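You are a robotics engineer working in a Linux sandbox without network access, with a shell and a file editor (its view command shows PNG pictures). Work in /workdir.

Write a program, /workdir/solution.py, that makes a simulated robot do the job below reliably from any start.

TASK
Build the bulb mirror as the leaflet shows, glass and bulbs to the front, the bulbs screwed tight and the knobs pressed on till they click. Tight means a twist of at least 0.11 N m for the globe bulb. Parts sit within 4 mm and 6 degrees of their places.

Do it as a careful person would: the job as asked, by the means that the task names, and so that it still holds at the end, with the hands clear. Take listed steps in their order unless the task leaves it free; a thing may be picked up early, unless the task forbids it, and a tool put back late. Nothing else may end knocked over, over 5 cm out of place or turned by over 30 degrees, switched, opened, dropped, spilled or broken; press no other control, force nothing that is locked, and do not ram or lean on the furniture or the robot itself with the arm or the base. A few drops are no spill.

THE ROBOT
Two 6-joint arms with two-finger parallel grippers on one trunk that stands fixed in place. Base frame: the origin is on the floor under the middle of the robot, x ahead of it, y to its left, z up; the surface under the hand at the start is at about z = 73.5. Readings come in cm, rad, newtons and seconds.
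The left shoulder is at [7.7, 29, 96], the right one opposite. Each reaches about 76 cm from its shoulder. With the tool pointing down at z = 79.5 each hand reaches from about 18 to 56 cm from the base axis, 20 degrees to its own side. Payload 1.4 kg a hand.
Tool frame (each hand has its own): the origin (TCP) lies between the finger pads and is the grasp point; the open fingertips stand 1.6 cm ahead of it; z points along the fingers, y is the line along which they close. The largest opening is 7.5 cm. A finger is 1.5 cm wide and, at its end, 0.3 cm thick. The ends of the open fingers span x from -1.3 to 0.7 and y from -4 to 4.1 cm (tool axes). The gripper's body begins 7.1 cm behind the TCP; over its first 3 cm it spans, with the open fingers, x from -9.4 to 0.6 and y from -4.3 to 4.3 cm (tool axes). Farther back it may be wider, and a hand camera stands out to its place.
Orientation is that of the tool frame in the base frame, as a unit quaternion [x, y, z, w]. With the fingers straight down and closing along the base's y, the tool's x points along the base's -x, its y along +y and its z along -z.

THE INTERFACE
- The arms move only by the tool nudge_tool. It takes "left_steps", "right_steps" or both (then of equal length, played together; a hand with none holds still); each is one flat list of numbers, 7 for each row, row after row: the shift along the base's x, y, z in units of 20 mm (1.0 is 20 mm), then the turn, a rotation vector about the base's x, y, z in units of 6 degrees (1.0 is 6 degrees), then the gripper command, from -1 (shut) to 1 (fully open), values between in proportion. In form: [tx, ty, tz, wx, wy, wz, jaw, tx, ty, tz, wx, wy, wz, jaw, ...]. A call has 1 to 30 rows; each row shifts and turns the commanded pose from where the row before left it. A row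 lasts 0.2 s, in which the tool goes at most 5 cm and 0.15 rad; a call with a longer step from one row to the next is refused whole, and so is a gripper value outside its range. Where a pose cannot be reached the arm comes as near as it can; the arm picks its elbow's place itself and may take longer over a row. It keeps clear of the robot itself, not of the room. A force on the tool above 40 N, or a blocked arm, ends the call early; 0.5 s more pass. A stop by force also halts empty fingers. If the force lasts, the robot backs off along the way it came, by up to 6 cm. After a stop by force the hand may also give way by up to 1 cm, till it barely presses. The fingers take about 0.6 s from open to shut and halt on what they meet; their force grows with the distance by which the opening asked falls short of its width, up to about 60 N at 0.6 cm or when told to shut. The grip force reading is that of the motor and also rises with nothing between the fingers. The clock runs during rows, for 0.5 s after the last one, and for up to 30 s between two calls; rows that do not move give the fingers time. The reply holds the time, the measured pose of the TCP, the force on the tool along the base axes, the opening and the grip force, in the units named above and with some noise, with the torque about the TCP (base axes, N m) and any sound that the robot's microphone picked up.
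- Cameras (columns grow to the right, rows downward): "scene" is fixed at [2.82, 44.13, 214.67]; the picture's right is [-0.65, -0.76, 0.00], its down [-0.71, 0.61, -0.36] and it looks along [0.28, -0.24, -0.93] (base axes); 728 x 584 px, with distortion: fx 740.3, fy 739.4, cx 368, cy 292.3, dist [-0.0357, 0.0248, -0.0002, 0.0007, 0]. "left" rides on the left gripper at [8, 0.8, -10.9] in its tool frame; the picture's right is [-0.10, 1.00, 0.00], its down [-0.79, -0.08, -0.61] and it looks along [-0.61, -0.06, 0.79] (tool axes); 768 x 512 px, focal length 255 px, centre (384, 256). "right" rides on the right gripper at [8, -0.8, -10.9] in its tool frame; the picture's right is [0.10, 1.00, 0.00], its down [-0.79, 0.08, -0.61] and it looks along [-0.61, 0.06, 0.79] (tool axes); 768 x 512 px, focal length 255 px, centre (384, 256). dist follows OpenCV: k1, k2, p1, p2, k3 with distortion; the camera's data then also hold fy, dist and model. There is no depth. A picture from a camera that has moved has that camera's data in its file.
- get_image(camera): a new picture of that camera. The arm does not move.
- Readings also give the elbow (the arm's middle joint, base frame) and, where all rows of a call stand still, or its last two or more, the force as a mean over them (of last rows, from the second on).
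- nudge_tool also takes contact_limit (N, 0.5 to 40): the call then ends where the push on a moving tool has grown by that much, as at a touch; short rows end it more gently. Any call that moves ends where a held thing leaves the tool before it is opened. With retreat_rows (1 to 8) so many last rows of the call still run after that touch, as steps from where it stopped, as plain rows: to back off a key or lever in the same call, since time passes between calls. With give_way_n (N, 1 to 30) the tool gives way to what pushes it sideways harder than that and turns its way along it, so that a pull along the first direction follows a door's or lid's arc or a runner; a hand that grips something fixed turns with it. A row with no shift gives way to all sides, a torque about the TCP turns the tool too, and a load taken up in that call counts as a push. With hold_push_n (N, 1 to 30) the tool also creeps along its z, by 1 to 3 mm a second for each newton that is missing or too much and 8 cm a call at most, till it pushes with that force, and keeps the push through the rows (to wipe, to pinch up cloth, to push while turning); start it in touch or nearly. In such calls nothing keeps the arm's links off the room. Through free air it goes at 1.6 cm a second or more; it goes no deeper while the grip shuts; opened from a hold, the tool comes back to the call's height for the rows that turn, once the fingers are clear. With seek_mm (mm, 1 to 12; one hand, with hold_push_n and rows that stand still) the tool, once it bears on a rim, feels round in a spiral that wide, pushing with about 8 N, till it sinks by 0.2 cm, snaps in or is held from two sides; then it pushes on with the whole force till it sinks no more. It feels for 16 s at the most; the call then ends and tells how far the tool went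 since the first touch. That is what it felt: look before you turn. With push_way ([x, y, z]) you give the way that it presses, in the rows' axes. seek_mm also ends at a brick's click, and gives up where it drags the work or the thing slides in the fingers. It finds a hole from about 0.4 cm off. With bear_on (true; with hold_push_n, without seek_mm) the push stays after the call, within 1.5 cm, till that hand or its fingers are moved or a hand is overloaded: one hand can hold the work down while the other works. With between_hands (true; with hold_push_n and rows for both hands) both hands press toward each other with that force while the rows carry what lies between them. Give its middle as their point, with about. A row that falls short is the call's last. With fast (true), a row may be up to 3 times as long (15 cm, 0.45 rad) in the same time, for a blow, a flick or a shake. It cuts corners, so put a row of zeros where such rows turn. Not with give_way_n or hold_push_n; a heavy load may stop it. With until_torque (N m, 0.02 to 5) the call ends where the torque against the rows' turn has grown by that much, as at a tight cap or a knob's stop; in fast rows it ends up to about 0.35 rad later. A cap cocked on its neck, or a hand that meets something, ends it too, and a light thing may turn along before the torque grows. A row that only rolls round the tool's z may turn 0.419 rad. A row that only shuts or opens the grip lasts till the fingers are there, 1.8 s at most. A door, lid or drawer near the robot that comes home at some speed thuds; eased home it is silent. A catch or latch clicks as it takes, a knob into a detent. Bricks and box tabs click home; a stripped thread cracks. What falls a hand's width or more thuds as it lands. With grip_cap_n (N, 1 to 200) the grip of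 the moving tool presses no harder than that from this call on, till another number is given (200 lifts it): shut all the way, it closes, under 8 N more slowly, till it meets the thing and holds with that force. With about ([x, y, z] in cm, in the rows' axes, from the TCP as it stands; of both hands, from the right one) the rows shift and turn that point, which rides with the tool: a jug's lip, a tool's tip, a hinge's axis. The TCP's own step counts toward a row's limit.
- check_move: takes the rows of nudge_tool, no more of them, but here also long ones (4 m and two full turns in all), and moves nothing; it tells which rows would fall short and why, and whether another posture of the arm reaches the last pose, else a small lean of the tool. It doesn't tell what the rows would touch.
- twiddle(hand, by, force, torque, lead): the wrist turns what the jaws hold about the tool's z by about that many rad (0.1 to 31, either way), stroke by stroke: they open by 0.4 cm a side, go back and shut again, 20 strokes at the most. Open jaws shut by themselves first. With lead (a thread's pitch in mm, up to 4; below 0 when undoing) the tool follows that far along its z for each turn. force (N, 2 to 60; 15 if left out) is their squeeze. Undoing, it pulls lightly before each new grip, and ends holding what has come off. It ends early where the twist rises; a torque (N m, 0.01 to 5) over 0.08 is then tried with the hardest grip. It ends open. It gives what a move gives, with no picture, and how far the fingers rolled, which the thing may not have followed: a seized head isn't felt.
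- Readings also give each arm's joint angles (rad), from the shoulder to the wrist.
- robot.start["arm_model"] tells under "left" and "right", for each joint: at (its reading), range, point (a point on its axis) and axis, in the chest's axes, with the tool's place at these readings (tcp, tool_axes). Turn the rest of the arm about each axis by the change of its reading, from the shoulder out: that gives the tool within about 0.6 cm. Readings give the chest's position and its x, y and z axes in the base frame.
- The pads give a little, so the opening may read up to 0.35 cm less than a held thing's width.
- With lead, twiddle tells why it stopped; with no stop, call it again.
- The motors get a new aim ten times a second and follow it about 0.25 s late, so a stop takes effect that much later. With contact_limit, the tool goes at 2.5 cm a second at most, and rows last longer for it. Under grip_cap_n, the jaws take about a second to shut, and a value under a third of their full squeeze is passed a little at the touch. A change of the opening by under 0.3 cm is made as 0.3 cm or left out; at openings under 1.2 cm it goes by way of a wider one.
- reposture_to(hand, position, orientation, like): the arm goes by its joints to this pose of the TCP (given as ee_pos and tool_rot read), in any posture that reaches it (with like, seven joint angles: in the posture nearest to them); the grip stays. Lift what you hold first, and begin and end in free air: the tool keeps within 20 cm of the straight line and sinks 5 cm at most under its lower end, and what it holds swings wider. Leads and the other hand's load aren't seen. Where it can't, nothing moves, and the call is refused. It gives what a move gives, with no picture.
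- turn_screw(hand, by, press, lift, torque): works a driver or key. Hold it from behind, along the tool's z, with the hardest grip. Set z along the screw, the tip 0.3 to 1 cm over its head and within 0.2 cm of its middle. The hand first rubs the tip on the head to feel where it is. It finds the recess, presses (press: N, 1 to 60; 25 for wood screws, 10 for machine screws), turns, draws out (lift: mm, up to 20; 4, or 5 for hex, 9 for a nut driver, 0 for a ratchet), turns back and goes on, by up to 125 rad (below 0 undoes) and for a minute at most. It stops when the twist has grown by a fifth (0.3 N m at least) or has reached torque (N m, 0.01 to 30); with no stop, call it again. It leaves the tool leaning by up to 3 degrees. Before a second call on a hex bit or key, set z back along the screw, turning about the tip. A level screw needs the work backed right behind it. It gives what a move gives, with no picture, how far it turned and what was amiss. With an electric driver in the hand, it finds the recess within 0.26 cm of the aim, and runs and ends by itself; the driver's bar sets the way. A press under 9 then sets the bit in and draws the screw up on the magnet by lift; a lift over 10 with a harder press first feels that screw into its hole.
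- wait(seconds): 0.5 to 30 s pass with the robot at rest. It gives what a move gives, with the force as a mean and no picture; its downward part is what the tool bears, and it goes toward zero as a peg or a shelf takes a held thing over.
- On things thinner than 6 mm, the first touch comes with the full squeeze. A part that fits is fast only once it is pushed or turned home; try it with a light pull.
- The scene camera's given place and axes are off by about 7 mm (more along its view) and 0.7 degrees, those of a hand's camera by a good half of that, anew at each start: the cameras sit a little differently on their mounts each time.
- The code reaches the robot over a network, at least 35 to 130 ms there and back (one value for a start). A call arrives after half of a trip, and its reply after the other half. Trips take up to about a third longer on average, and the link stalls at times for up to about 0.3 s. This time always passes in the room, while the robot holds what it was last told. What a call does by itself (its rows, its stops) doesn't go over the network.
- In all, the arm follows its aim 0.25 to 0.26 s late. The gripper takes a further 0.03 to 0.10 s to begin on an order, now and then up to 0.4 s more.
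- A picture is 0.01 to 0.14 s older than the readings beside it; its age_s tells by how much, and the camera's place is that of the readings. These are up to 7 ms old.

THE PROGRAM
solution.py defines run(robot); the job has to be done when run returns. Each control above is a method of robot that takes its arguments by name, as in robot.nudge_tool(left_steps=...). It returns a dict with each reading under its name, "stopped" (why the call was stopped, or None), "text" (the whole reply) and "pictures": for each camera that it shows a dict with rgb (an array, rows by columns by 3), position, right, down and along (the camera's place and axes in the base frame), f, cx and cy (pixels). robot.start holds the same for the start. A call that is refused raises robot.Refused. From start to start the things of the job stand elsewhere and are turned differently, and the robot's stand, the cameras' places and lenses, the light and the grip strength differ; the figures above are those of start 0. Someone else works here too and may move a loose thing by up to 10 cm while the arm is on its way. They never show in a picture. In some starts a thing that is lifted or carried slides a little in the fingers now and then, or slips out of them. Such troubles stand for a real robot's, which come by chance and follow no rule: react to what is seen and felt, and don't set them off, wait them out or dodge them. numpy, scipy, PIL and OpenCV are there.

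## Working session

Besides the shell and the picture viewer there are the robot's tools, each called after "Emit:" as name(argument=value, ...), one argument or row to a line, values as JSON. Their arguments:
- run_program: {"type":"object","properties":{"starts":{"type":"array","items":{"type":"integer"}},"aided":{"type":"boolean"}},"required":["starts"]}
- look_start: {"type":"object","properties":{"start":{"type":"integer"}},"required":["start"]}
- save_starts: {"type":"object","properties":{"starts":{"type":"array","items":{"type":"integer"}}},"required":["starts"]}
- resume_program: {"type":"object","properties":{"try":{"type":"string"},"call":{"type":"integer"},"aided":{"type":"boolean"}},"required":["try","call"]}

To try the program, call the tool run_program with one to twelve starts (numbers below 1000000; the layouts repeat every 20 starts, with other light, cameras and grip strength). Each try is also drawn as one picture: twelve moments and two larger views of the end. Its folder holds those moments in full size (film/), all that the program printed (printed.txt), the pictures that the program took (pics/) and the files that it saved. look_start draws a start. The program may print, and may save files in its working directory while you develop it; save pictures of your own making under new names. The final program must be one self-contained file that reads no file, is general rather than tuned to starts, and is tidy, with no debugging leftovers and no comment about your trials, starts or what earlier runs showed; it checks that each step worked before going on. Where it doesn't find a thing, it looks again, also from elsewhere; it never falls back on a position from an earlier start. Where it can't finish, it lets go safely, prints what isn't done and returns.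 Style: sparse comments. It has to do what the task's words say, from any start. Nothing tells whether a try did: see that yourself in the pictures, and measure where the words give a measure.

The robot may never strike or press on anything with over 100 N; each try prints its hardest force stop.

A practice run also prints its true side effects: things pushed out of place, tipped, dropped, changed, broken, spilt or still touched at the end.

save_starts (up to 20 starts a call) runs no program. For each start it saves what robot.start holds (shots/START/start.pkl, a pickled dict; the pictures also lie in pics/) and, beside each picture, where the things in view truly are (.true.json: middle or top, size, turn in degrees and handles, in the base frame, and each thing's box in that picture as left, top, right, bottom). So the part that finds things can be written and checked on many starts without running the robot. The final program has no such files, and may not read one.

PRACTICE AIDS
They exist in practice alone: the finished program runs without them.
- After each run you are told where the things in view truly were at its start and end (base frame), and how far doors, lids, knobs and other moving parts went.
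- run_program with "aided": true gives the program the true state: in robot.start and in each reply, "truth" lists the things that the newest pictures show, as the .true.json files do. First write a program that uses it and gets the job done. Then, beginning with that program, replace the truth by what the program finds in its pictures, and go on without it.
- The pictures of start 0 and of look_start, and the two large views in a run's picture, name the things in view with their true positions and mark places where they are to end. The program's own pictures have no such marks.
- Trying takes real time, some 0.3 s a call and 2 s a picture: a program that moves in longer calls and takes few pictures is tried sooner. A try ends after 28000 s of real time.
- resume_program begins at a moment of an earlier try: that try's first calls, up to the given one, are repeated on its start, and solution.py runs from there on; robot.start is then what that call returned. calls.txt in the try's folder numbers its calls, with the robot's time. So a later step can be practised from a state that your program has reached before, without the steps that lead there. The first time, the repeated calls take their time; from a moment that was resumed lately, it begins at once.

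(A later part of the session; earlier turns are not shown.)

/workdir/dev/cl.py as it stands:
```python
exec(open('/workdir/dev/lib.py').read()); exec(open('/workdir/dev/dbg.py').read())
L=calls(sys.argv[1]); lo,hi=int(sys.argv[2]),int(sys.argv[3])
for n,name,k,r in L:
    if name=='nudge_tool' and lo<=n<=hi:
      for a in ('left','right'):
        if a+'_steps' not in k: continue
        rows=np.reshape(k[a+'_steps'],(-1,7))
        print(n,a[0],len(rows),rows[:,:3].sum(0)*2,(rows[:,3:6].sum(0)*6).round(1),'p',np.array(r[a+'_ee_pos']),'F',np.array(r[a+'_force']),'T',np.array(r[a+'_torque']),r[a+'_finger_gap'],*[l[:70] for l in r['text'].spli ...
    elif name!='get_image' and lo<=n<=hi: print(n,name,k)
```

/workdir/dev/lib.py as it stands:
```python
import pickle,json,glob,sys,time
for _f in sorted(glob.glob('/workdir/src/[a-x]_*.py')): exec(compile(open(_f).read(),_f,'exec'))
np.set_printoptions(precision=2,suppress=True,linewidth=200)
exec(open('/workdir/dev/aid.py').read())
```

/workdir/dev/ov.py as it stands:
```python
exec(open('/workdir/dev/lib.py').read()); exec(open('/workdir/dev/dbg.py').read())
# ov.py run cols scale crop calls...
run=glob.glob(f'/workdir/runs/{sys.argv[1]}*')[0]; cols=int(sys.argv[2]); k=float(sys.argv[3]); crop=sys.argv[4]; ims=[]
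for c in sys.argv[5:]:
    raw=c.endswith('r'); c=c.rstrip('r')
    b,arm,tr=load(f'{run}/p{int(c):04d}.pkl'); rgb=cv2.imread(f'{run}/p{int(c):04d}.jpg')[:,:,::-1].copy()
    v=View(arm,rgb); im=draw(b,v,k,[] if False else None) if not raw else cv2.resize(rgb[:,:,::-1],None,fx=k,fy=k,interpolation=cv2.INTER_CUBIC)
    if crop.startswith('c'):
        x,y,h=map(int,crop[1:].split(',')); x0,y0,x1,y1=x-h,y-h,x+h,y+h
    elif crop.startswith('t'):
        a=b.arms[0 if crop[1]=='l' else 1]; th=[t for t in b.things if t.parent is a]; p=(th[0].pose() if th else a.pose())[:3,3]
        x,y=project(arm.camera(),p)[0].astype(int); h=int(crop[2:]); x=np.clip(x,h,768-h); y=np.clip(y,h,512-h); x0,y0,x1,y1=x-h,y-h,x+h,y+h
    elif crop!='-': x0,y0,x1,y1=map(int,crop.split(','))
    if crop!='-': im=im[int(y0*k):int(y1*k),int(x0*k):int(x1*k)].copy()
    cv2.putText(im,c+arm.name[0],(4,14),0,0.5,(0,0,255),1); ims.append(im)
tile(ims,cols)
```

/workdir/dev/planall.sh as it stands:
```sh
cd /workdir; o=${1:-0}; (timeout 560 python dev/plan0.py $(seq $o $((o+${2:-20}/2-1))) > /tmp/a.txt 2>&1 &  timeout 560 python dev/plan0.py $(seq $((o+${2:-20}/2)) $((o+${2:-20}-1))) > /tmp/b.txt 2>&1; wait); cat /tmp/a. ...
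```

```bash
cd /workdir; sed -n 140,211p src/a_geom.py; time sh dev/planall.sh 0 20; cut -c1-260 /tmp/c.txt
```

```text
# ---------------------------------------------------------------- arm kinematics

LOW = np.array([-2.583, -1.536, 0.035, -1.536, 0.035, -2.059])
HIGH = np.array([3.019, 2.059, 3.054, 1.536, 3.107, 2.059])
UPPER, FORE, FORE_BEND = 26.4, np.hypot(24.5, 6), np.arctan2(6, 24.5)
FLANGE = move(16.63, 0, -4.4) @ ry(90)
LINKS = [move(2, 0, 0), move(0, 0, UPPER), move(24.5, 0, 6), move(7.4, 0, 0)]


def chain(side, q):
    """Frames of the six joints and of the tool."""
    C = [move(6, 30 * side, 96) @ turn(2, -side * q[..., 0])]
    C.append(C[-1] @ LINKS[0] @ turn(1, q[..., 1]))
    C.append(C[-1] @ LINKS[1] @ turn(1, q[..., 2] - np.pi / 2))
    C.append(C[-1] @ LINKS[2] @ turn(1, q[..., 3]))
    C.append(C[-1] @ LINKS[3] @ turn(2, side * (q[..., 4] - np.pi / 2)))
    C.append(C[-1] @ turn(0, -side * q[..., 5]))
    return np.stack(C + [C[-1] @ FLANGE], -3)


def forward(side, q):
    return chain(side, q)[..., 6, :, :]


def inverse(side, T):
    """Joint angles for tool poses; NaN where the arm is too short."""
    W = T @ inv(FLANGE)
    w = W[..., :3, 3] - (6, 30 * side, 96)
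    azimuth = np.arctan2(w[..., 1], w[..., 0])
    M = turn(2, -azimuth) @ W
    dip = np.arctan2(-M[..., 2, 0], M[..., 0, 0])
    x = np.hypot(w[..., 0], w[..., 1]) - 2 - 7.4 * np.cos(dip)
    z = w[..., 2] + 7.4 * np.sin(dip)
    d = np.hypot(x, z)
    with np.errstate(invalid='ignore', divide='ignore'):
        q2 = np.pi / 2 - np.arctan2(z, x) - np.arccos((UPPER ** 2 + d * d - FORE ** 2) / (2 * UPPER * d))
        q3 = np.pi - np.arccos((UPPER ** 2 + FORE ** 2 - d * d) / (2 * UPPER * FORE)) + FORE_BEND
        q4 = wrap(dip - q2 - q3 + np.pi / 2, 2 * np.pi)
    q5 = side * np.arcsin(np.clip(M[..., 1, 0], -1, 1)) + np.pi / 2
    return np.stack([-side * azimuth, q2, q3, q4, q5, -side * np.arctan2(-M[..., 1, 2], M[..., 1, 1])], -1)


def joint_room(q):
    """Degrees to the nearest joint limit; a nearly straight elbow or a wrist folded flat count as nearer."""
    rooms = np.minimum(q - LOW, HIGH - q)
    room = np.min([rooms.min(-1), (q[..., 2] - 0.55) / 2, (rooms[..., 4] + 3 * DEG) / 2], 0)
    return np.nan_to_num(room, nan=-9) / DEG


def within_limits(q, degrees):
    return np.clip(q, np.maximum(LOW, (-9, -9, 0.55 + degrees * DEG, -9, -9, -9)) + degrees * DEG, HIGH - degrees * DEG)


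def leading(ok):
    """How many of the first entries are true."""
    return np.argmin(np.r_[ok, False])


def joint_twists(side, C):
    """Motion about the origin that each joint causes, as a 6 x 6 matrix."""
    axes = np.array([-side * C[0, :3, 2], C[1, :3, 1], C[2, :3, 1], C[3, :3, 1],
                     side * C[4, :3, 2], -side * C[5, :3, 0]])
    return np.vstack([np.cross(C[:6, :3, 3], axes).T, axes.T])


def levers(C):
    """Level distances from the shoulder, elbow and wrist to the hand, on which gravity pulls."""
    hand = C[..., 5, :3, 3] + 5 * C[..., 5, :3, 0]
    reach = ((hand[..., None, :] - C[..., :6, :3, 3]) * C[..., :1, :3, 0]).sum(-1)
    return (reach - (0, 30, 25, 7, 0, 0)) * (0, 1, 1, 1, 0, 0)
20
0 19s OK (46,19|-81) STAND(47,16|30)x3 dl37/41 dl5/5 trayl12/12 poL poL hand paL STAND(51,18|30)x11 pl6(50,18|30) raL trayl11/11 fiL fiL knL knL buR120 buR135 buR150 buR150 buR150 buR150
1 14s OK (35,12|114) STAND(44,11|20)x3 relay dl36/36 poL poL hand paL STAND(44,11|20)x5 raL fiL fiL knL knR STAND(48,9|0)x6 pl8(47,12|8) pl5(48,9|3) buR90 buR105 buR120 buL105 buR150 buR150
2 9s OK (42,6|82) STAND(43,4|-50)x3 dl49/49 poL poL trayr5/5 paR STAND(51,6|-10)x11 pr12(48,7|-33) pr13(52,6|-11) raL fiR fiL knL knL buL120 buR90 buR120 buR120 buR150 buR150
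3 18s OK (34,1|-32) STAND(41,3|30)x3 relay dl24/24 poL poL hand paL STAND(49,1|0)x11 pl7(42,-1|22) pl14(48,2|-3) raL fiR fiL knL relay knR buR105 buR105 buR150 buR105 buR150 buR150
4 8s OK (35,15|-94) STAND(41,4|-40)x3 dl21/21 poL poL paR STAND(49,4|0)x11 pr6(42,7|-32) pr19(48,5|-4) raL fiL fiL knL knL buR90 buR90 buR150 buR120 buR150 buR150
5 8s OK (38,-2|-4) STAND(41,-5|-40)x3 dr14/14 poL poL paR STAND(47,-3|-10)x11 pr7(38,-2|-32) pr16(47,-3|-7) raL fiR fiL knL knR buR105 buR90 buR150 buR90 buR150 buR135
6 9s OK (53,-3|-79) STAND(39,-6|-50)x3 dr21/21 trayl13/13 poL poL trayr19/19 paR trayr18/18 STAND(51,-4|-10)x11 pr12(45,-0|-48) pr21(52,-6|-4) raL trayl13/13 fiR fiL knR knR buR120 buR105 buR150 buR90 buR150 buR135
7 9s OK (52,9|-94) STAND(46,14|30)x3 dl43/46 dl5/5 trayl13/13 poL poL trayr13/13 hand paL trayr13/13 STAND(52,14|30)x11 pl3(46,12|27) pl9(51,14|26) raL trayl13/13 fiL fiL knL knL buR120 buR135 buR150 buR90 buR150 buR150
8 9s OK (50,1|-3) STAND(39,-2|-50)x3 dr26/26 trayl13/13 poL poL trayr19/19 paR trayr19/19 STAND(55,-0|0)x11 pr11(44,3|-48) pr22(51,0|-5) pl7(55,-0|-2) raL trayl14/14 fiR fiL knL knR buR120 buR105 buR150 buR120 buR150 buR150
9 9s OK (46,12|14) STAND(46,13|30)x3 dl7/7 trayl6/6 poL poL trayr7/7 hand paL trayr7/7 STAND(52,15|30)x11 pl9(52,16|33) raL fiL fiL knL knL buR135 buR135 buR150 buR150 buR150 buR150
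10 18s OK (36,-3|-114) STAND(40,-0|-50)x3 dr24/24 poL poL paR STAND(48,2|0)x11 pr7(37,3|-42) pr25(48,1|2) raL fiR fiL knL relay knR buR120 buR90 buR135 buR90 buR150 buR120
11 12s OK (35,8|-134) STAND(40,6|-30)x3 dl39/39 poL poL paR STAND(48,8|-0)x11 pl5(42,9|-32) pr18(48,8|1) raL fiL fiL knL knL buR90 buR105 buR135 buR120 buR150 buR150
12 12s OK (42,5|-116) STAND(43,4|-50)x3 dl25/25 poL poL trayr5/5 paR STAND(49,8|10)x11 pr12(37,9|-42) pr25(47,6|2) pl5(49,8|8) raL fiL fiL knL relay knR buR105 buR105 buR150 buR120 buR150 buR150
13 20s OK (42,-4|120) STAND(37,-7|-50)x3 relay dl58/62 dr6/6 poL poL trayr5/5 paR STAND(49,-1|-10)x11 pr9(34,-2|-47) pr26(42,-4|-0) pr4(43,-1|0) pl10(48,-2|-9) raL fiR fiL knL relay knR buR90 buR90 buR150 buR105 buR150 buR150
14 10s OK (36,-4|3) STAND(38,-5|-30)x3 dr13/13 poL poL paR STAND(46,-3|-10)x11 pr8(34,-1|-19) pr14(44,-3|-21) pr6(47,-3|-13) raL fiR fiL knL knR buR90 buR105 buR150 buR105 buR150 buR150
15 9s OK (45,4|142) STAND(40,-1|-50)x3 dl62/62 poL poL trayr14/14 paR trayr13/13 STAND(52,1|-10)x11 pl8(43,3|-47) pr4(45,5|-47) pr21(53,-0|-4) raL fiR fiL knR knL buR105 buR105 buR150 buR120 buR150 buR150
16 11s OK (35,2|-19) STAND(40,-2|-40)x3 dr9/9 poL poL paR STAND(48,2|0)x11 pr10(36,1|-28) pr21(47,0|-4) pr3(47,2|-2) raL fiR fiL knL relay knR buR90 buR105 buR135 buR105 buR150 buR150
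17 10s OK (36,-1|68) STAND(38,-0|-10)x3 dl30/30 poL poL paR STAND(48,2|0)x11 pl15(47,1|-0) raL fiR fiL knL relay knR buR105 buR90 buR120 buR90 buR150 buR135
18 8s OK (56,18|-14) STAND(43,17|30)x3 relay dl20/20 trayl19/19 poL poL trayr19/19 hand paL trayr19/19 STAND(51,17|30)x11 pl12(50,19|25) pl4(51,17|30) raL trayl18/18 fiL fiL knL knL buR120 buR120 buR150 buR150 buR150 buR150
19 6s OK (35,12|72) STAND(44,11|20)x14 dl20/20 poL poL hand paL raL fiL fiL knR knL buL90 buR120 buR120 buR105 buR150 buR150
real	1m57.293s
user	3m40.648s
sys	0m1.282s
```

```bash
cd /workdir; python3 dev/cl.py 028_start72 228 243 | cut -c1-220; grep -n -B8 -A16 "slipped" runs/028_start72/log.txt | cut -c1-200; python3 dev/cl.py 028_start70 532 541 | cut -c1-220;  grep -n -B4 -A10 "slipped" runs/028_start70/log.txt | cut -c1-200
```

```text
229 l 1 [0. 0. 0.] [0. 0. 0.] p [56.33 26.58 82.21] F [ 1.4  1.3 -0.8] T [ 0.03  0.02 -0.01] 5.57 
230 l 19 [-12.84  22.24  -1.26] [ 67.8 -25.7 -64.4] p [43.62 48.65 81.36] F [-0.1 -0.5  1. ] T [-0.03 -0.01  0.03] 5.57 
232 l 6 [-0.18 -0.05 -1.81] [ 0.4 -0.1 -0.1] p [43.5  48.66 79.54] F [-0.3 -0.7  1. ] T [0.01 0.01 0.  ] 5.57 
234 l 7 [-0.03 -0.13 -2.38] [-0.1  0.1 -0.1] p [43.41 48.54 77.05] F [-2.5 -0.3  0.7] T [-0.03  0.04  0.03] 5.57 
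235 l 2 [ 0.26 -0.09  0.41] [ 0.2 -0.6  1.4] p [43.57 48.48 77.18] F [-0.2  0.9 -0.8] T [-0.05  0.02 -0.01] 5.57 
236 l 1 [0. 0. 0.] [0. 0. 0.] p [43.53 48.44 77.18] F [0.5 0.1 0.2] T [ 0.    0.   -0.01] 3.54 {'grip_cap_n': 55}
237 l 8 [-0.25 -0.15  4.19] [-0.3  0.6 -0. ] p [43.49 48.43 81.17] F [ 0.2  0.6 -2.7] T [-0.01 -0.04  0.01] 3.54 
239 l 26 [  8.09 -43.05  20.76] [ 61.1 -66.5 -72.1] p [52.32 43.03 86.06] F [ 1.7  0.7 -0.7] T [-0.03  0.02 -0.03] 0.0 stopped in row 7 (left hand): the held thing left the tool; the comman 
240 l 1 [0. 0. 0.] [0. 0. 0.] p [52.29 43.06 86.01] F [-0.6  1.3  0.8] T [ 0.01  0.01 -0.01] 1.21 
241 l 8 [-1.71 -0.73  5.84] [ -6.5  16.1 -20.9] p [50.79 42.4  92.1 ] F [-2.4 -0.5 -0.9] T [ 0.03 -0.04  0.  ] 1.21 
243 l 7 [ 0.21 -2.79  0.08] [-14.1  -8.9  19.3] p [50.67 39.64 91.78] F [3.1 1.3 0.6] T [0.   0.04 0.02] 1.21 
166-truly [ 50.77   5.42 -79.29]
167-SEAT 3 rail left
168-  look 231 l ra0.74/1/1 fr0.45/0/1 po0.43/0/1 ba0.57/1/1
169-  look 233 l ra0.73/1/1 fr0.40/0/1 ba0.55/1/1
170-grasp rail 235 [-0.01  0.02  0.07] [-0.25  0.03  0.01]
171-  look 238 l fr0.73/1/1 ra0.58/1/3 po0.43/0/1 ba0.57/1/1
172-checkpoint fetched 238 t 475.1
173-   !239 stopped in row 7 (left hand): the held thing left the tool; the commanded pose is now the  
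174:TROUBLE 239 Lost('the rail has slipped from the fingers') send < follow < go < travel < line_up < fit < fill < <lambda>
175-  look 242 l fr0.69/1/2 fi0.41/1/1 po0.53/0/1 ba0.75/2/0 po0.63/1/0
176-  look 244 l fr0.72/2/1 po0.51/1/1 ba0.76/1/0 pa0.32/0/0 po0.59/2/0 bu0.47/2/0
177-  look 246 l fr0.70/1/1 ba0.69/1/1
178-  look 248 l fr0.72/2/2 fi0.59/0/1 fi0.70/1/1 po0.45/0/1 ba0.63/0/0
179-  look 250 l fr0.77/2/2 po0.70/2/1 ba0.70/1/1
180-  look 252 l fr0.68/1/1 fi0.67/1/1 fi0.69/0/0
181-  look 254 l fr0.74/1/1 po0.66/1/1 ba0.78/2/0
182-  look 256 l po0.70/1/1 ba0.70/1/1 pa0.32/1/1 po0.38/0/0 fr0.82/1/1 bu0.69/1/0 bu0.72/1/0 bu0.48/1/0 bu0.58/0/0 bu0.69/0/0 bu0.55/0/0 bu0.61/0/0
183-  look 258 l fr0.77/1/1 fi0.58/1/0 fi0.73/1/0
184-  look 260 l fr0.75/1/1 fi0.60/0/1 fi0.57/1/1
185-  look 262 l fr0.68/1/1 po0.54/0/0 ba0.77/1/0
186-  look 264 l fr0.86/1/2
187-TROUBLE 264 Failed('the rail cannot be found') recover
188-  look 266 l fr0.74/1/1
189-  look 268 l fr0.71/1/1 fi0.64/1/1 fi0.70/0/0 po0.32/1/1 pa0.14/1/1 ba0.69/2/1
190-  look 270 l fr0.68/1/1 fi0.69/0/1 fi0.72/0/0 po0.42/0/1 ba0.73/1/0
532 l 9 [ -8.62 -10.57  12.66] [-15.3  -1.5 -18. ] p [ 34.7    4.87 105.16] F [ 1.6 -0.9 -0.1] T [ 0.02 -0.05  0.01] 3.39 
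534 r 11 [-1.01  0.93 -0.56] [-29.4 -27.3  33.8] p [ 25.77   4.08 101.56] F [ 1.2  1.5 -2.4] T [-0.02  0.26 -0.14] 3.87 
536 r 12 [ 0.39 -0.09  0.51] [-32.3 -33.6  31.4] p [ 26.6    3.94 101.71] F [ 1.7  0.2 -4.2] T [-0.03  0.27 -0.16] 3.74 
538 l 17 [-7.61 37.2  -1.57] [53.1 15.9 64.1] p [ 35.36   6.14 104.88] F [ 0.5 -0.1  0.8] T [-0.01 -0.02  0.02] 3.39 stopped in row 2 (right hand): the held thing left the tool; the comma 
539 r 1 [0. 0. 0.] [0. 0. 0.] p [ 26.77   4.38 103.03] F [-0.5 -0.1  0. ] T [ 0.01 -0.02  0.03] 1.41 
540 l 14 [ -0.5   -4.77 -14.31] [ 54.1 -15.7 -40.4] p [34.85  1.21 90.68] F [-1.8  2.5 -1.2] T [-0.02 -0.02  0.02] 3.39 
403-cap 0.37 0.3 [ 12.09 -14.21 -54.17]
404-  look 537 l bu0.22/1/0 ba0.15/1/1 bu0.44/0/0 bu0.60/0/0 bu0.31/0/0 ra0.10/0/1 kn0.15/0/1 po0.18/1/1 pa0.07/0/1 fi0.04/0/1 bu0.18/2/2 fi0.30/3/3 bu0.70/0/3
405-cap 0.24 0.2 [  6.5  -13.94 -55.19]
406-   !538 stopped in row 2 (right hand): the held thing left the tool; the commanded pose is now the 
407:TROUBLE 538 Lost('the bulb has slipped from the fingers') send < follow < go < park < make_way < travel < show < fit < fill < <lambda>
408-  look 541 l ra0.23/2/4 ba0.19/3/2 kn0.20/5/2 kn0.30/2/1 po0.13/1/3 pa0.06/0/2 po0.23/1/1 bu0.59/1/1 bu0.63/2/0 bu0.49/1/0
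409-  look 543 l ra0.38/5/2 ba0.17/1/1 po0.09/1/1 fr0.57/1/2 kn0.26/0/1 pa0.14/0/1 bu0.69/1/1 bu0.50/1/0 bu0.68/1/0 bu0.71/0/0 bu0.74/1/0 bu0.65/1/0
410-  look 545 l fr0.58/2/1 ba0.36/0/1 kn0.41/1/1 pa0.12/0/1 bu0.55/5/1 bu0.42/1/0 bu0.68/1/0 bu0.64/0/0 bu0.78/1/0 bu0.61/1/0
411-  look 547 r bu0.74/1/2 bu0.84/2/1 bu0.74/1/1 kn0.05/0/1 ba0.05/0/1 bu0.83/1/1 po0.03/1/2 kn0.07/0/1 pa0.08/0/1 po0.12/1/1 fr0.58/1/1
412-  look 549 l fr0.47/1/2 kn0.19/0/1 ba0.09/0/1 bu0.56/1/1 bu0.48/1/0 bu0.51/0/0 bu0.56/0/0
413-  look 551 r bu0.51/2/1 bu0.74/3/0 bu0.80/1/0 ra0.11/3/2 ba0.10/0/1 bu0.79/1/0 po0.06/0/1 bu0.78/2/1 kn0.04/0/0 pa0.15/0/1 fi0.21/3/3 po0.09/0/1 fi0.17/6/3 fr0.60/1/0
414-  look 553 r bu0.78/2/2 bu0.68/0/0 bu0.70/1/1 fr0.08/0/1
415-  look 555 r bu0.59/1/2 bu0.73/1/1 kn0.07/1/2 ba0.18/2/2 kn0.07/1/2 fr0.48/0/1
416-  look 557 l fr0.70/2/2
417-  look 559 l fr0.35/1/2 po0.14/3/2 kn0.12/1/1 ba0.07/1/1 ra0.17/2/4 kn0.08/0/1 pa0.20/0/1 po0.17/1/2 bu0.12/2/2
```

```bash
cd /workdir; python3 dev/cl.py 028_start70 500 541 | cut -c1-170;  sed -n 378,406p runs/028_start70/log.txt | cut -c1-170; ls runs/028_start70 | grep -v "^p0\|^c0"; tail -5 runs/028_start70/printed.txt | cut -c1-300
```

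```text
500 r 6 [ 1.05 -0.   -0.11] [ 0.2 -0.2 -0.3] p [40.22 12.39 81.2 ] F [-1.3 -2.6  0.2] T [-0.02  0.02 -0.03] 3.84 
501 l 16 [ 21.76 -24.38 -21.57] [-28.1  13.3  23.2] p [48.54 17.87 82.37] F [-1.3  0.9  0.4] T [ 0.01 -0.01 -0.05] 3.39 
503 r 5 [0.69 0.05 0.11] [ 0.2 -0.1 -0. ] p [40.92 12.4  81.29] F [-0.4 -3.4  1.1] T [-0.02 -0.01 -0.05] 3.84 
506 r 6 [ 0.39 -0.03 -0.07] [-0.3 -0.2  0. ] p [41.33 12.44 81.15] F [-2.  -3.2  0.5] T [-0.01  0.01 -0.06] 3.84 
507 r 7 [0.43 0.13 0.69] [ 0.2 -0.6  0.3] p [41.72 12.46 81.55] F [-0.7  0.  -0.8] T [-0.02  0.    0.01] 3.84 
508 r 3 [ 0.33 -0.06 -0.6 ] [-0.1  0.3  0. ] p [41.99 12.46 81.26] F [-1.4 -2.6  0.5] T [-0.03 -0.03 -0.05] 3.84 
509 r 3 [ 0.35 -0.01  0.04] [-0.1  0.2  0.1] p [42.39 12.49 81.36] F [-2.9 -3.4  0.6] T [ 0.06 -0.01 -0.03] 3.84 
510 r 4 [ 0.36 -0.03 -0.04] [-0.1  0.   0.1] p [42.45 12.42 81.4 ] F [-4.2 -2.8  1. ] T [0.01 0.02 0.05] 3.84 
511 r 4 [ 0.35  0.04 -0.08] [ 0.2 -0.   0.2] p [42.61 12.36 81.4 ] F [-5.1  2.3  2. ] T [ 0.    0.17 -0.02] 3.84 
512 r 17 [-0.08  0.45  0.67] [61.3  2.2 -1.4] p [42.67 12.53 81.65] F [-9.6 -1.8  3.2] T [-0.02  0.   -0.01] 3.84 {'until_torque': 0.3}
513 r 3 [-0.48 -0.47 -0.07] [-1.4 -0.  -0.7] p [42.5  12.52 81.59] F [-3.7  1.4  1.4] T [-0.06 -0.03 -0.02] 3.84 
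516 r 3 [ 0.41 -0.14 -0.39] [-1.5  0.1  0.1] p [42.7  12.46 81.53] F [-11.6  -5.    5.5] T [ 0.07  0.   -0.01] 3.84 
517 r 1 [0. 0. 0.] [0. 0. 0.] p [43.02 12.27 81.38] F [-0.6 -0.1  1.5] T [-0.03  0.   -0.02] 5.06 
520 r 4 [-0.6   0.5   0.69] [ 1.5 -0.3 -0.2] p [42.56 12.92 81.59] F [ 1.5  1.3 -1.5] T [ 0.01 -0.02  0.01] 5.06 
521 r 1 [0. 0. 0.] [0. 0. 0.] p [42.5  12.89 81.59] F [2.9 3.  0. ] T [-0.06 -0.06  0.06] 3.81 {'grip_cap_n': 20}
522 l 6 [-0.42  1.09  3.24] [ 0.   0.1 -0.9] p [48.37 18.83 85.06] F [ 0.  -0.2 -0.4] T [ 0.03 -0.02 -0.02] 3.39 
523 l 15 [-21.44  23.31  18.64] [ 27.4 -14.3 -22.7] p [ 27.06  42.06 104.13] F [1.7 0.7 1.4] T [ 0.01 -0.05 -0.01] 3.39 
524 r 14 [-11.2   -2.99  16.55] [43.  51.  -1.2] p [31.69  9.08 97.48] F [ 3.3  1.6 -3. ] T [-0.28  0.    0.16] 3.9 
525 l 14 [ 16.25 -26.79 -11.38] [-38.7 -14.5 -45.3] p [42.87 15.52 92.65] F [-1.6  1.   0.2] T [ 0.03  0.03 -0.01] 3.39 
527 r 11 [0.12 0.72 0.5 ] [-35.2 -15.6  37.6] p [31.15 11.71 99.03] F [-1.4 -0.6 -2. ] T [ 0.29  0.02 -0.01] 3.87 
529 r 12 [ 0.39 -1.55 -1.07] [-40.1 -20.4  37.7] p [30.35  9.94 97.05] F [-6.2  0.2  2.5] T [ 0.1   0.36 -0.12] 3.87 
531 r 10 [-4.34 -5.64  5.39] [ 38.   15.3 -20.5] p [ 27.39   2.9  102.64] F [ 1.9  1.7 -3.2] T [-0.19  0.    0.03] 3.87 heard: thud 
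532 l 9 [ -8.62 -10.57  12.66] [-15.3  -1.5 -18. ] p [ 34.7    4.87 105.16] F [ 1.6 -0.9 -0.1] T [ 0.02 -0.05  0.01] 3.39 
534 r 11 [-1.01  0.93 -0.56] [-29.4 -27.3  33.8] p [ 25.77   4.08 101.56] F [ 1.2  1.5 -2.4] T [-0.02  0.26 -0.14] 3.87 
536 r 12 [ 0.39 -0.09  0.51] [-32.3 -33.6  31.4] p [ 26.6    3.94 101.71] F [ 1.7  0.2 -4.2] T [-0.03  0.27 -0.16] 3.74 
538 l 17 [-7.61 37.2  -1.57] [53.1 15.9 64.1] p [ 35.36   6.14 104.88] F [ 0.5 -0.1  0.8] T [-0.01 -0.02  0.02] 3.39 stopped in row 2 (right hand): the held thing left th
539 r 1 [0. 0. 0.] [0. 0. 0.] p [ 26.77   4.38 103.03] F [-0.5 -0.1  0. ] T [ 0.01 -0.02  0.03] 1.41 
540 l 14 [ -0.5   -4.77 -14.31] [ 54.1 -15.7 -40.4] p [34.85  1.21 90.68] F [-1.8  2.5 -1.2] T [-0.02 -0.02  0.02] 3.39 
  look 504 r ba0.36/1/1 po0.63/1/1 ra0.74/2/1 kn0.74/1/1 bu0.67/0/3 pa0.79/1/1
  look 505 l po0.40/1/1 ba0.70/1/0 fr0.82/1/1 pa0.33/0/1 bu0.57/1/1
near 506 d [-0.03 -0.1   1.59] [-0.2 -0.2 -0.4] sd [0.5 0.6 0.3] F [3.16 0.49 2.07] gap 3.84
checkpoint lined up 506 t 893.0
press 507 d [-0.01  0.16  1.23] [ 0.2 -0.   0.2] sd [0.6 0.8 0.4] F [-0.02 -0.8   0.7 ] gap 3.84 -1.4
press 508 d [-0.02 -0.03  0.96] [ 0.3 -0.1 -0.1] sd [0.6 0.8 0.4] F [2.57 0.49 1.46] gap 3.84 -0.6
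press 509 d [-0.04  0.06  0.56] [ 0.1 -0.1 -0.1] sd [0.6 0.8 0.4] F [3.34 0.59 2.97] gap 3.84 0.9
press 510 d [0.03 0.1  0.5 ] [ 0.1 -0.2  0.2] sd [0.6 0.8 0.5] F [2.71 0.99 4.26] gap 3.84 2.2
press 511 d [0.08 0.09 0.35] [ 0.5 -0.7  1.2] sd [0.7 0.8 0.5] F [-2.41  2.    5.05] gap 3.84 3.0
first 512 d [0.2  0.1  0.18] [  0.5   0.1 -58.1] sd [0.9 1.  0.6] F [1.59 3.18 9.64] gap 3.84 59.3
  look 514 r bu0.69/0/3 ba0.55/1/4 fr0.69/0/2 kn0.59/3/1 pa0.83/3/3 po0.08/1/1 po0.18/4/2 kn0.90/2/3 ra0.11/1/1
  look 515 l fr0.73/1/1 ba0.64/3/1 po0.16/0/3 pa0.08/1/1 bu0.48/6/3
started 515 d [ 0.29  0.41 -0.41] [ -2.9  -2.  -59. ] sd [2.  2.  0.7] F [-1.49  1.64  3.56] gap 3.84
plumb -0.36
  look 518 r fr0.63/1/2 ba0.64/2/3 pa0.83/3/3 kn0.69/2/1 po0.49/3/1 kn0.94/1/2 po0.17/1/2 ra0.08/1/1 bu0.59/2/7
  look 519 l fr0.77/0/1 ba0.68/2/1 po0.16/0/2 pa0.23/1/1 bu0.60/4/2
released 519 d [-0.02  0.52  0.14] [-7.6  0.1  0.3] sd [0.4 0.6 0.3] F [0.09 1.54 0.49] gap 5.06 5.2
TROUBLE 521 Blocked("a move lies out of the right arm's reach") trace < swing < screw_in < insert < fit < fill < <lambda>
  look 526 l ra0.13/2/1 fr0.81/3/3 po0.07/1/1 kn0.06/1/1 ba0.12/2/1 kn0.01/0/1 pa0.05/0/1 po0.16/1/1 fi0.01/0/1 bu0.14/0/1 bu0.47/3/1 bu0.63/3/1 bu0.37/2/1 bu0.09/1/11 bu
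  look 528 l ba0.10/1/1 bu0.12/0/0 po0.14/1/1 fr0.62/1/1 kn0.02/0/1 po0.17/0/1 kn0.02/0/0 pa0.07/0/1 ra0.13/0/1 bu0.03/0/0 bu0.13/0/0 bu0.56/1/0 fi0.01/0/1 bu0.01/0/1 bu0
  look 530 l ba0.19/2/1 bu0.20/1/0 po0.12/1/1 fr0.52/0/1 kn0.20/0/1 po0.15/1/1 pa0.16/1/1 kn0.31/0/0 ra0.10/0/1 bu0.01/0/0 bu0.10/0/0 bu0.01/0/0 fi0.01/0/1 bu0.05/0/1 bu0
   !531  heard: thud
  look 533 l ra0.23/4/2 fi0.04/0/1 bu0.28/1/1 ba0.09/2/2 kn0.47/6/2 bu0.28/0/1 pa0.09/1/2 fi0.28/2/4 bu0.63/1/1 po0.13/0/1 bu0.65/0/0 bu0.48/1/1 bu0.16/4/9 bu0.05/1/4
cap 0.03 0.1 [  9.52 -13.04 -54.97]
  look 535 l bu0.16/0/0 ba0.03/0/1 bu0.04/0/0 bu0.08/0/0 bu0.29/0/0 bu0.15/0/0 ra0.09/1/1 kn0.13/1/1 po0.12/0/1 pa0.06/0/1 fi0.02/0/1 bu0.51/2/4 fi0.30/2/3 bu0.24/0/3
cap 0.37 0.3 [ 12.09 -14.21 -54.17]
  look 537 l bu0.22/1/0 ba0.15/1/1 bu0.44/0/0 bu0.60/0/0 bu0.31/0/0 ra0.10/0/1 kn0.15/0/1 po0.18/1/1 pa0.07/0/1 fi0.04/0/1 bu0.18/2/2 fi0.30/3/3 bu0.70/0/3
cap 0.24 0.2 [  6.5  -13.94 -55.19]
   !538 stopped in row 2 (right hand): the held thing left the tool; the commanded pose is now the 
calls.txt
film
film.png
log.pkl
log.txt
pics
printed.txt
solution.py
TROUBLE 563 Failed('the bulb cannot be found') recover
TROUBLE 587 Lost('the base is not where it was') line_up < fit < fill < <lambda>
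Stopped: the base cannot be found.
Not done: a bulb is not fitted; a bulb is not fitted; a bulb is not fitted; a bulb is not fitted; a bulb is not fitted; a bulb is not fitted.
TIME 1739 165
```

```bash
cd /workdir; python3 dev/ov.py 028_start72 3 0.66 - 242r 244r 246r 248r 250r 252r 254r 258r 260r
```

```text
(no output)
```

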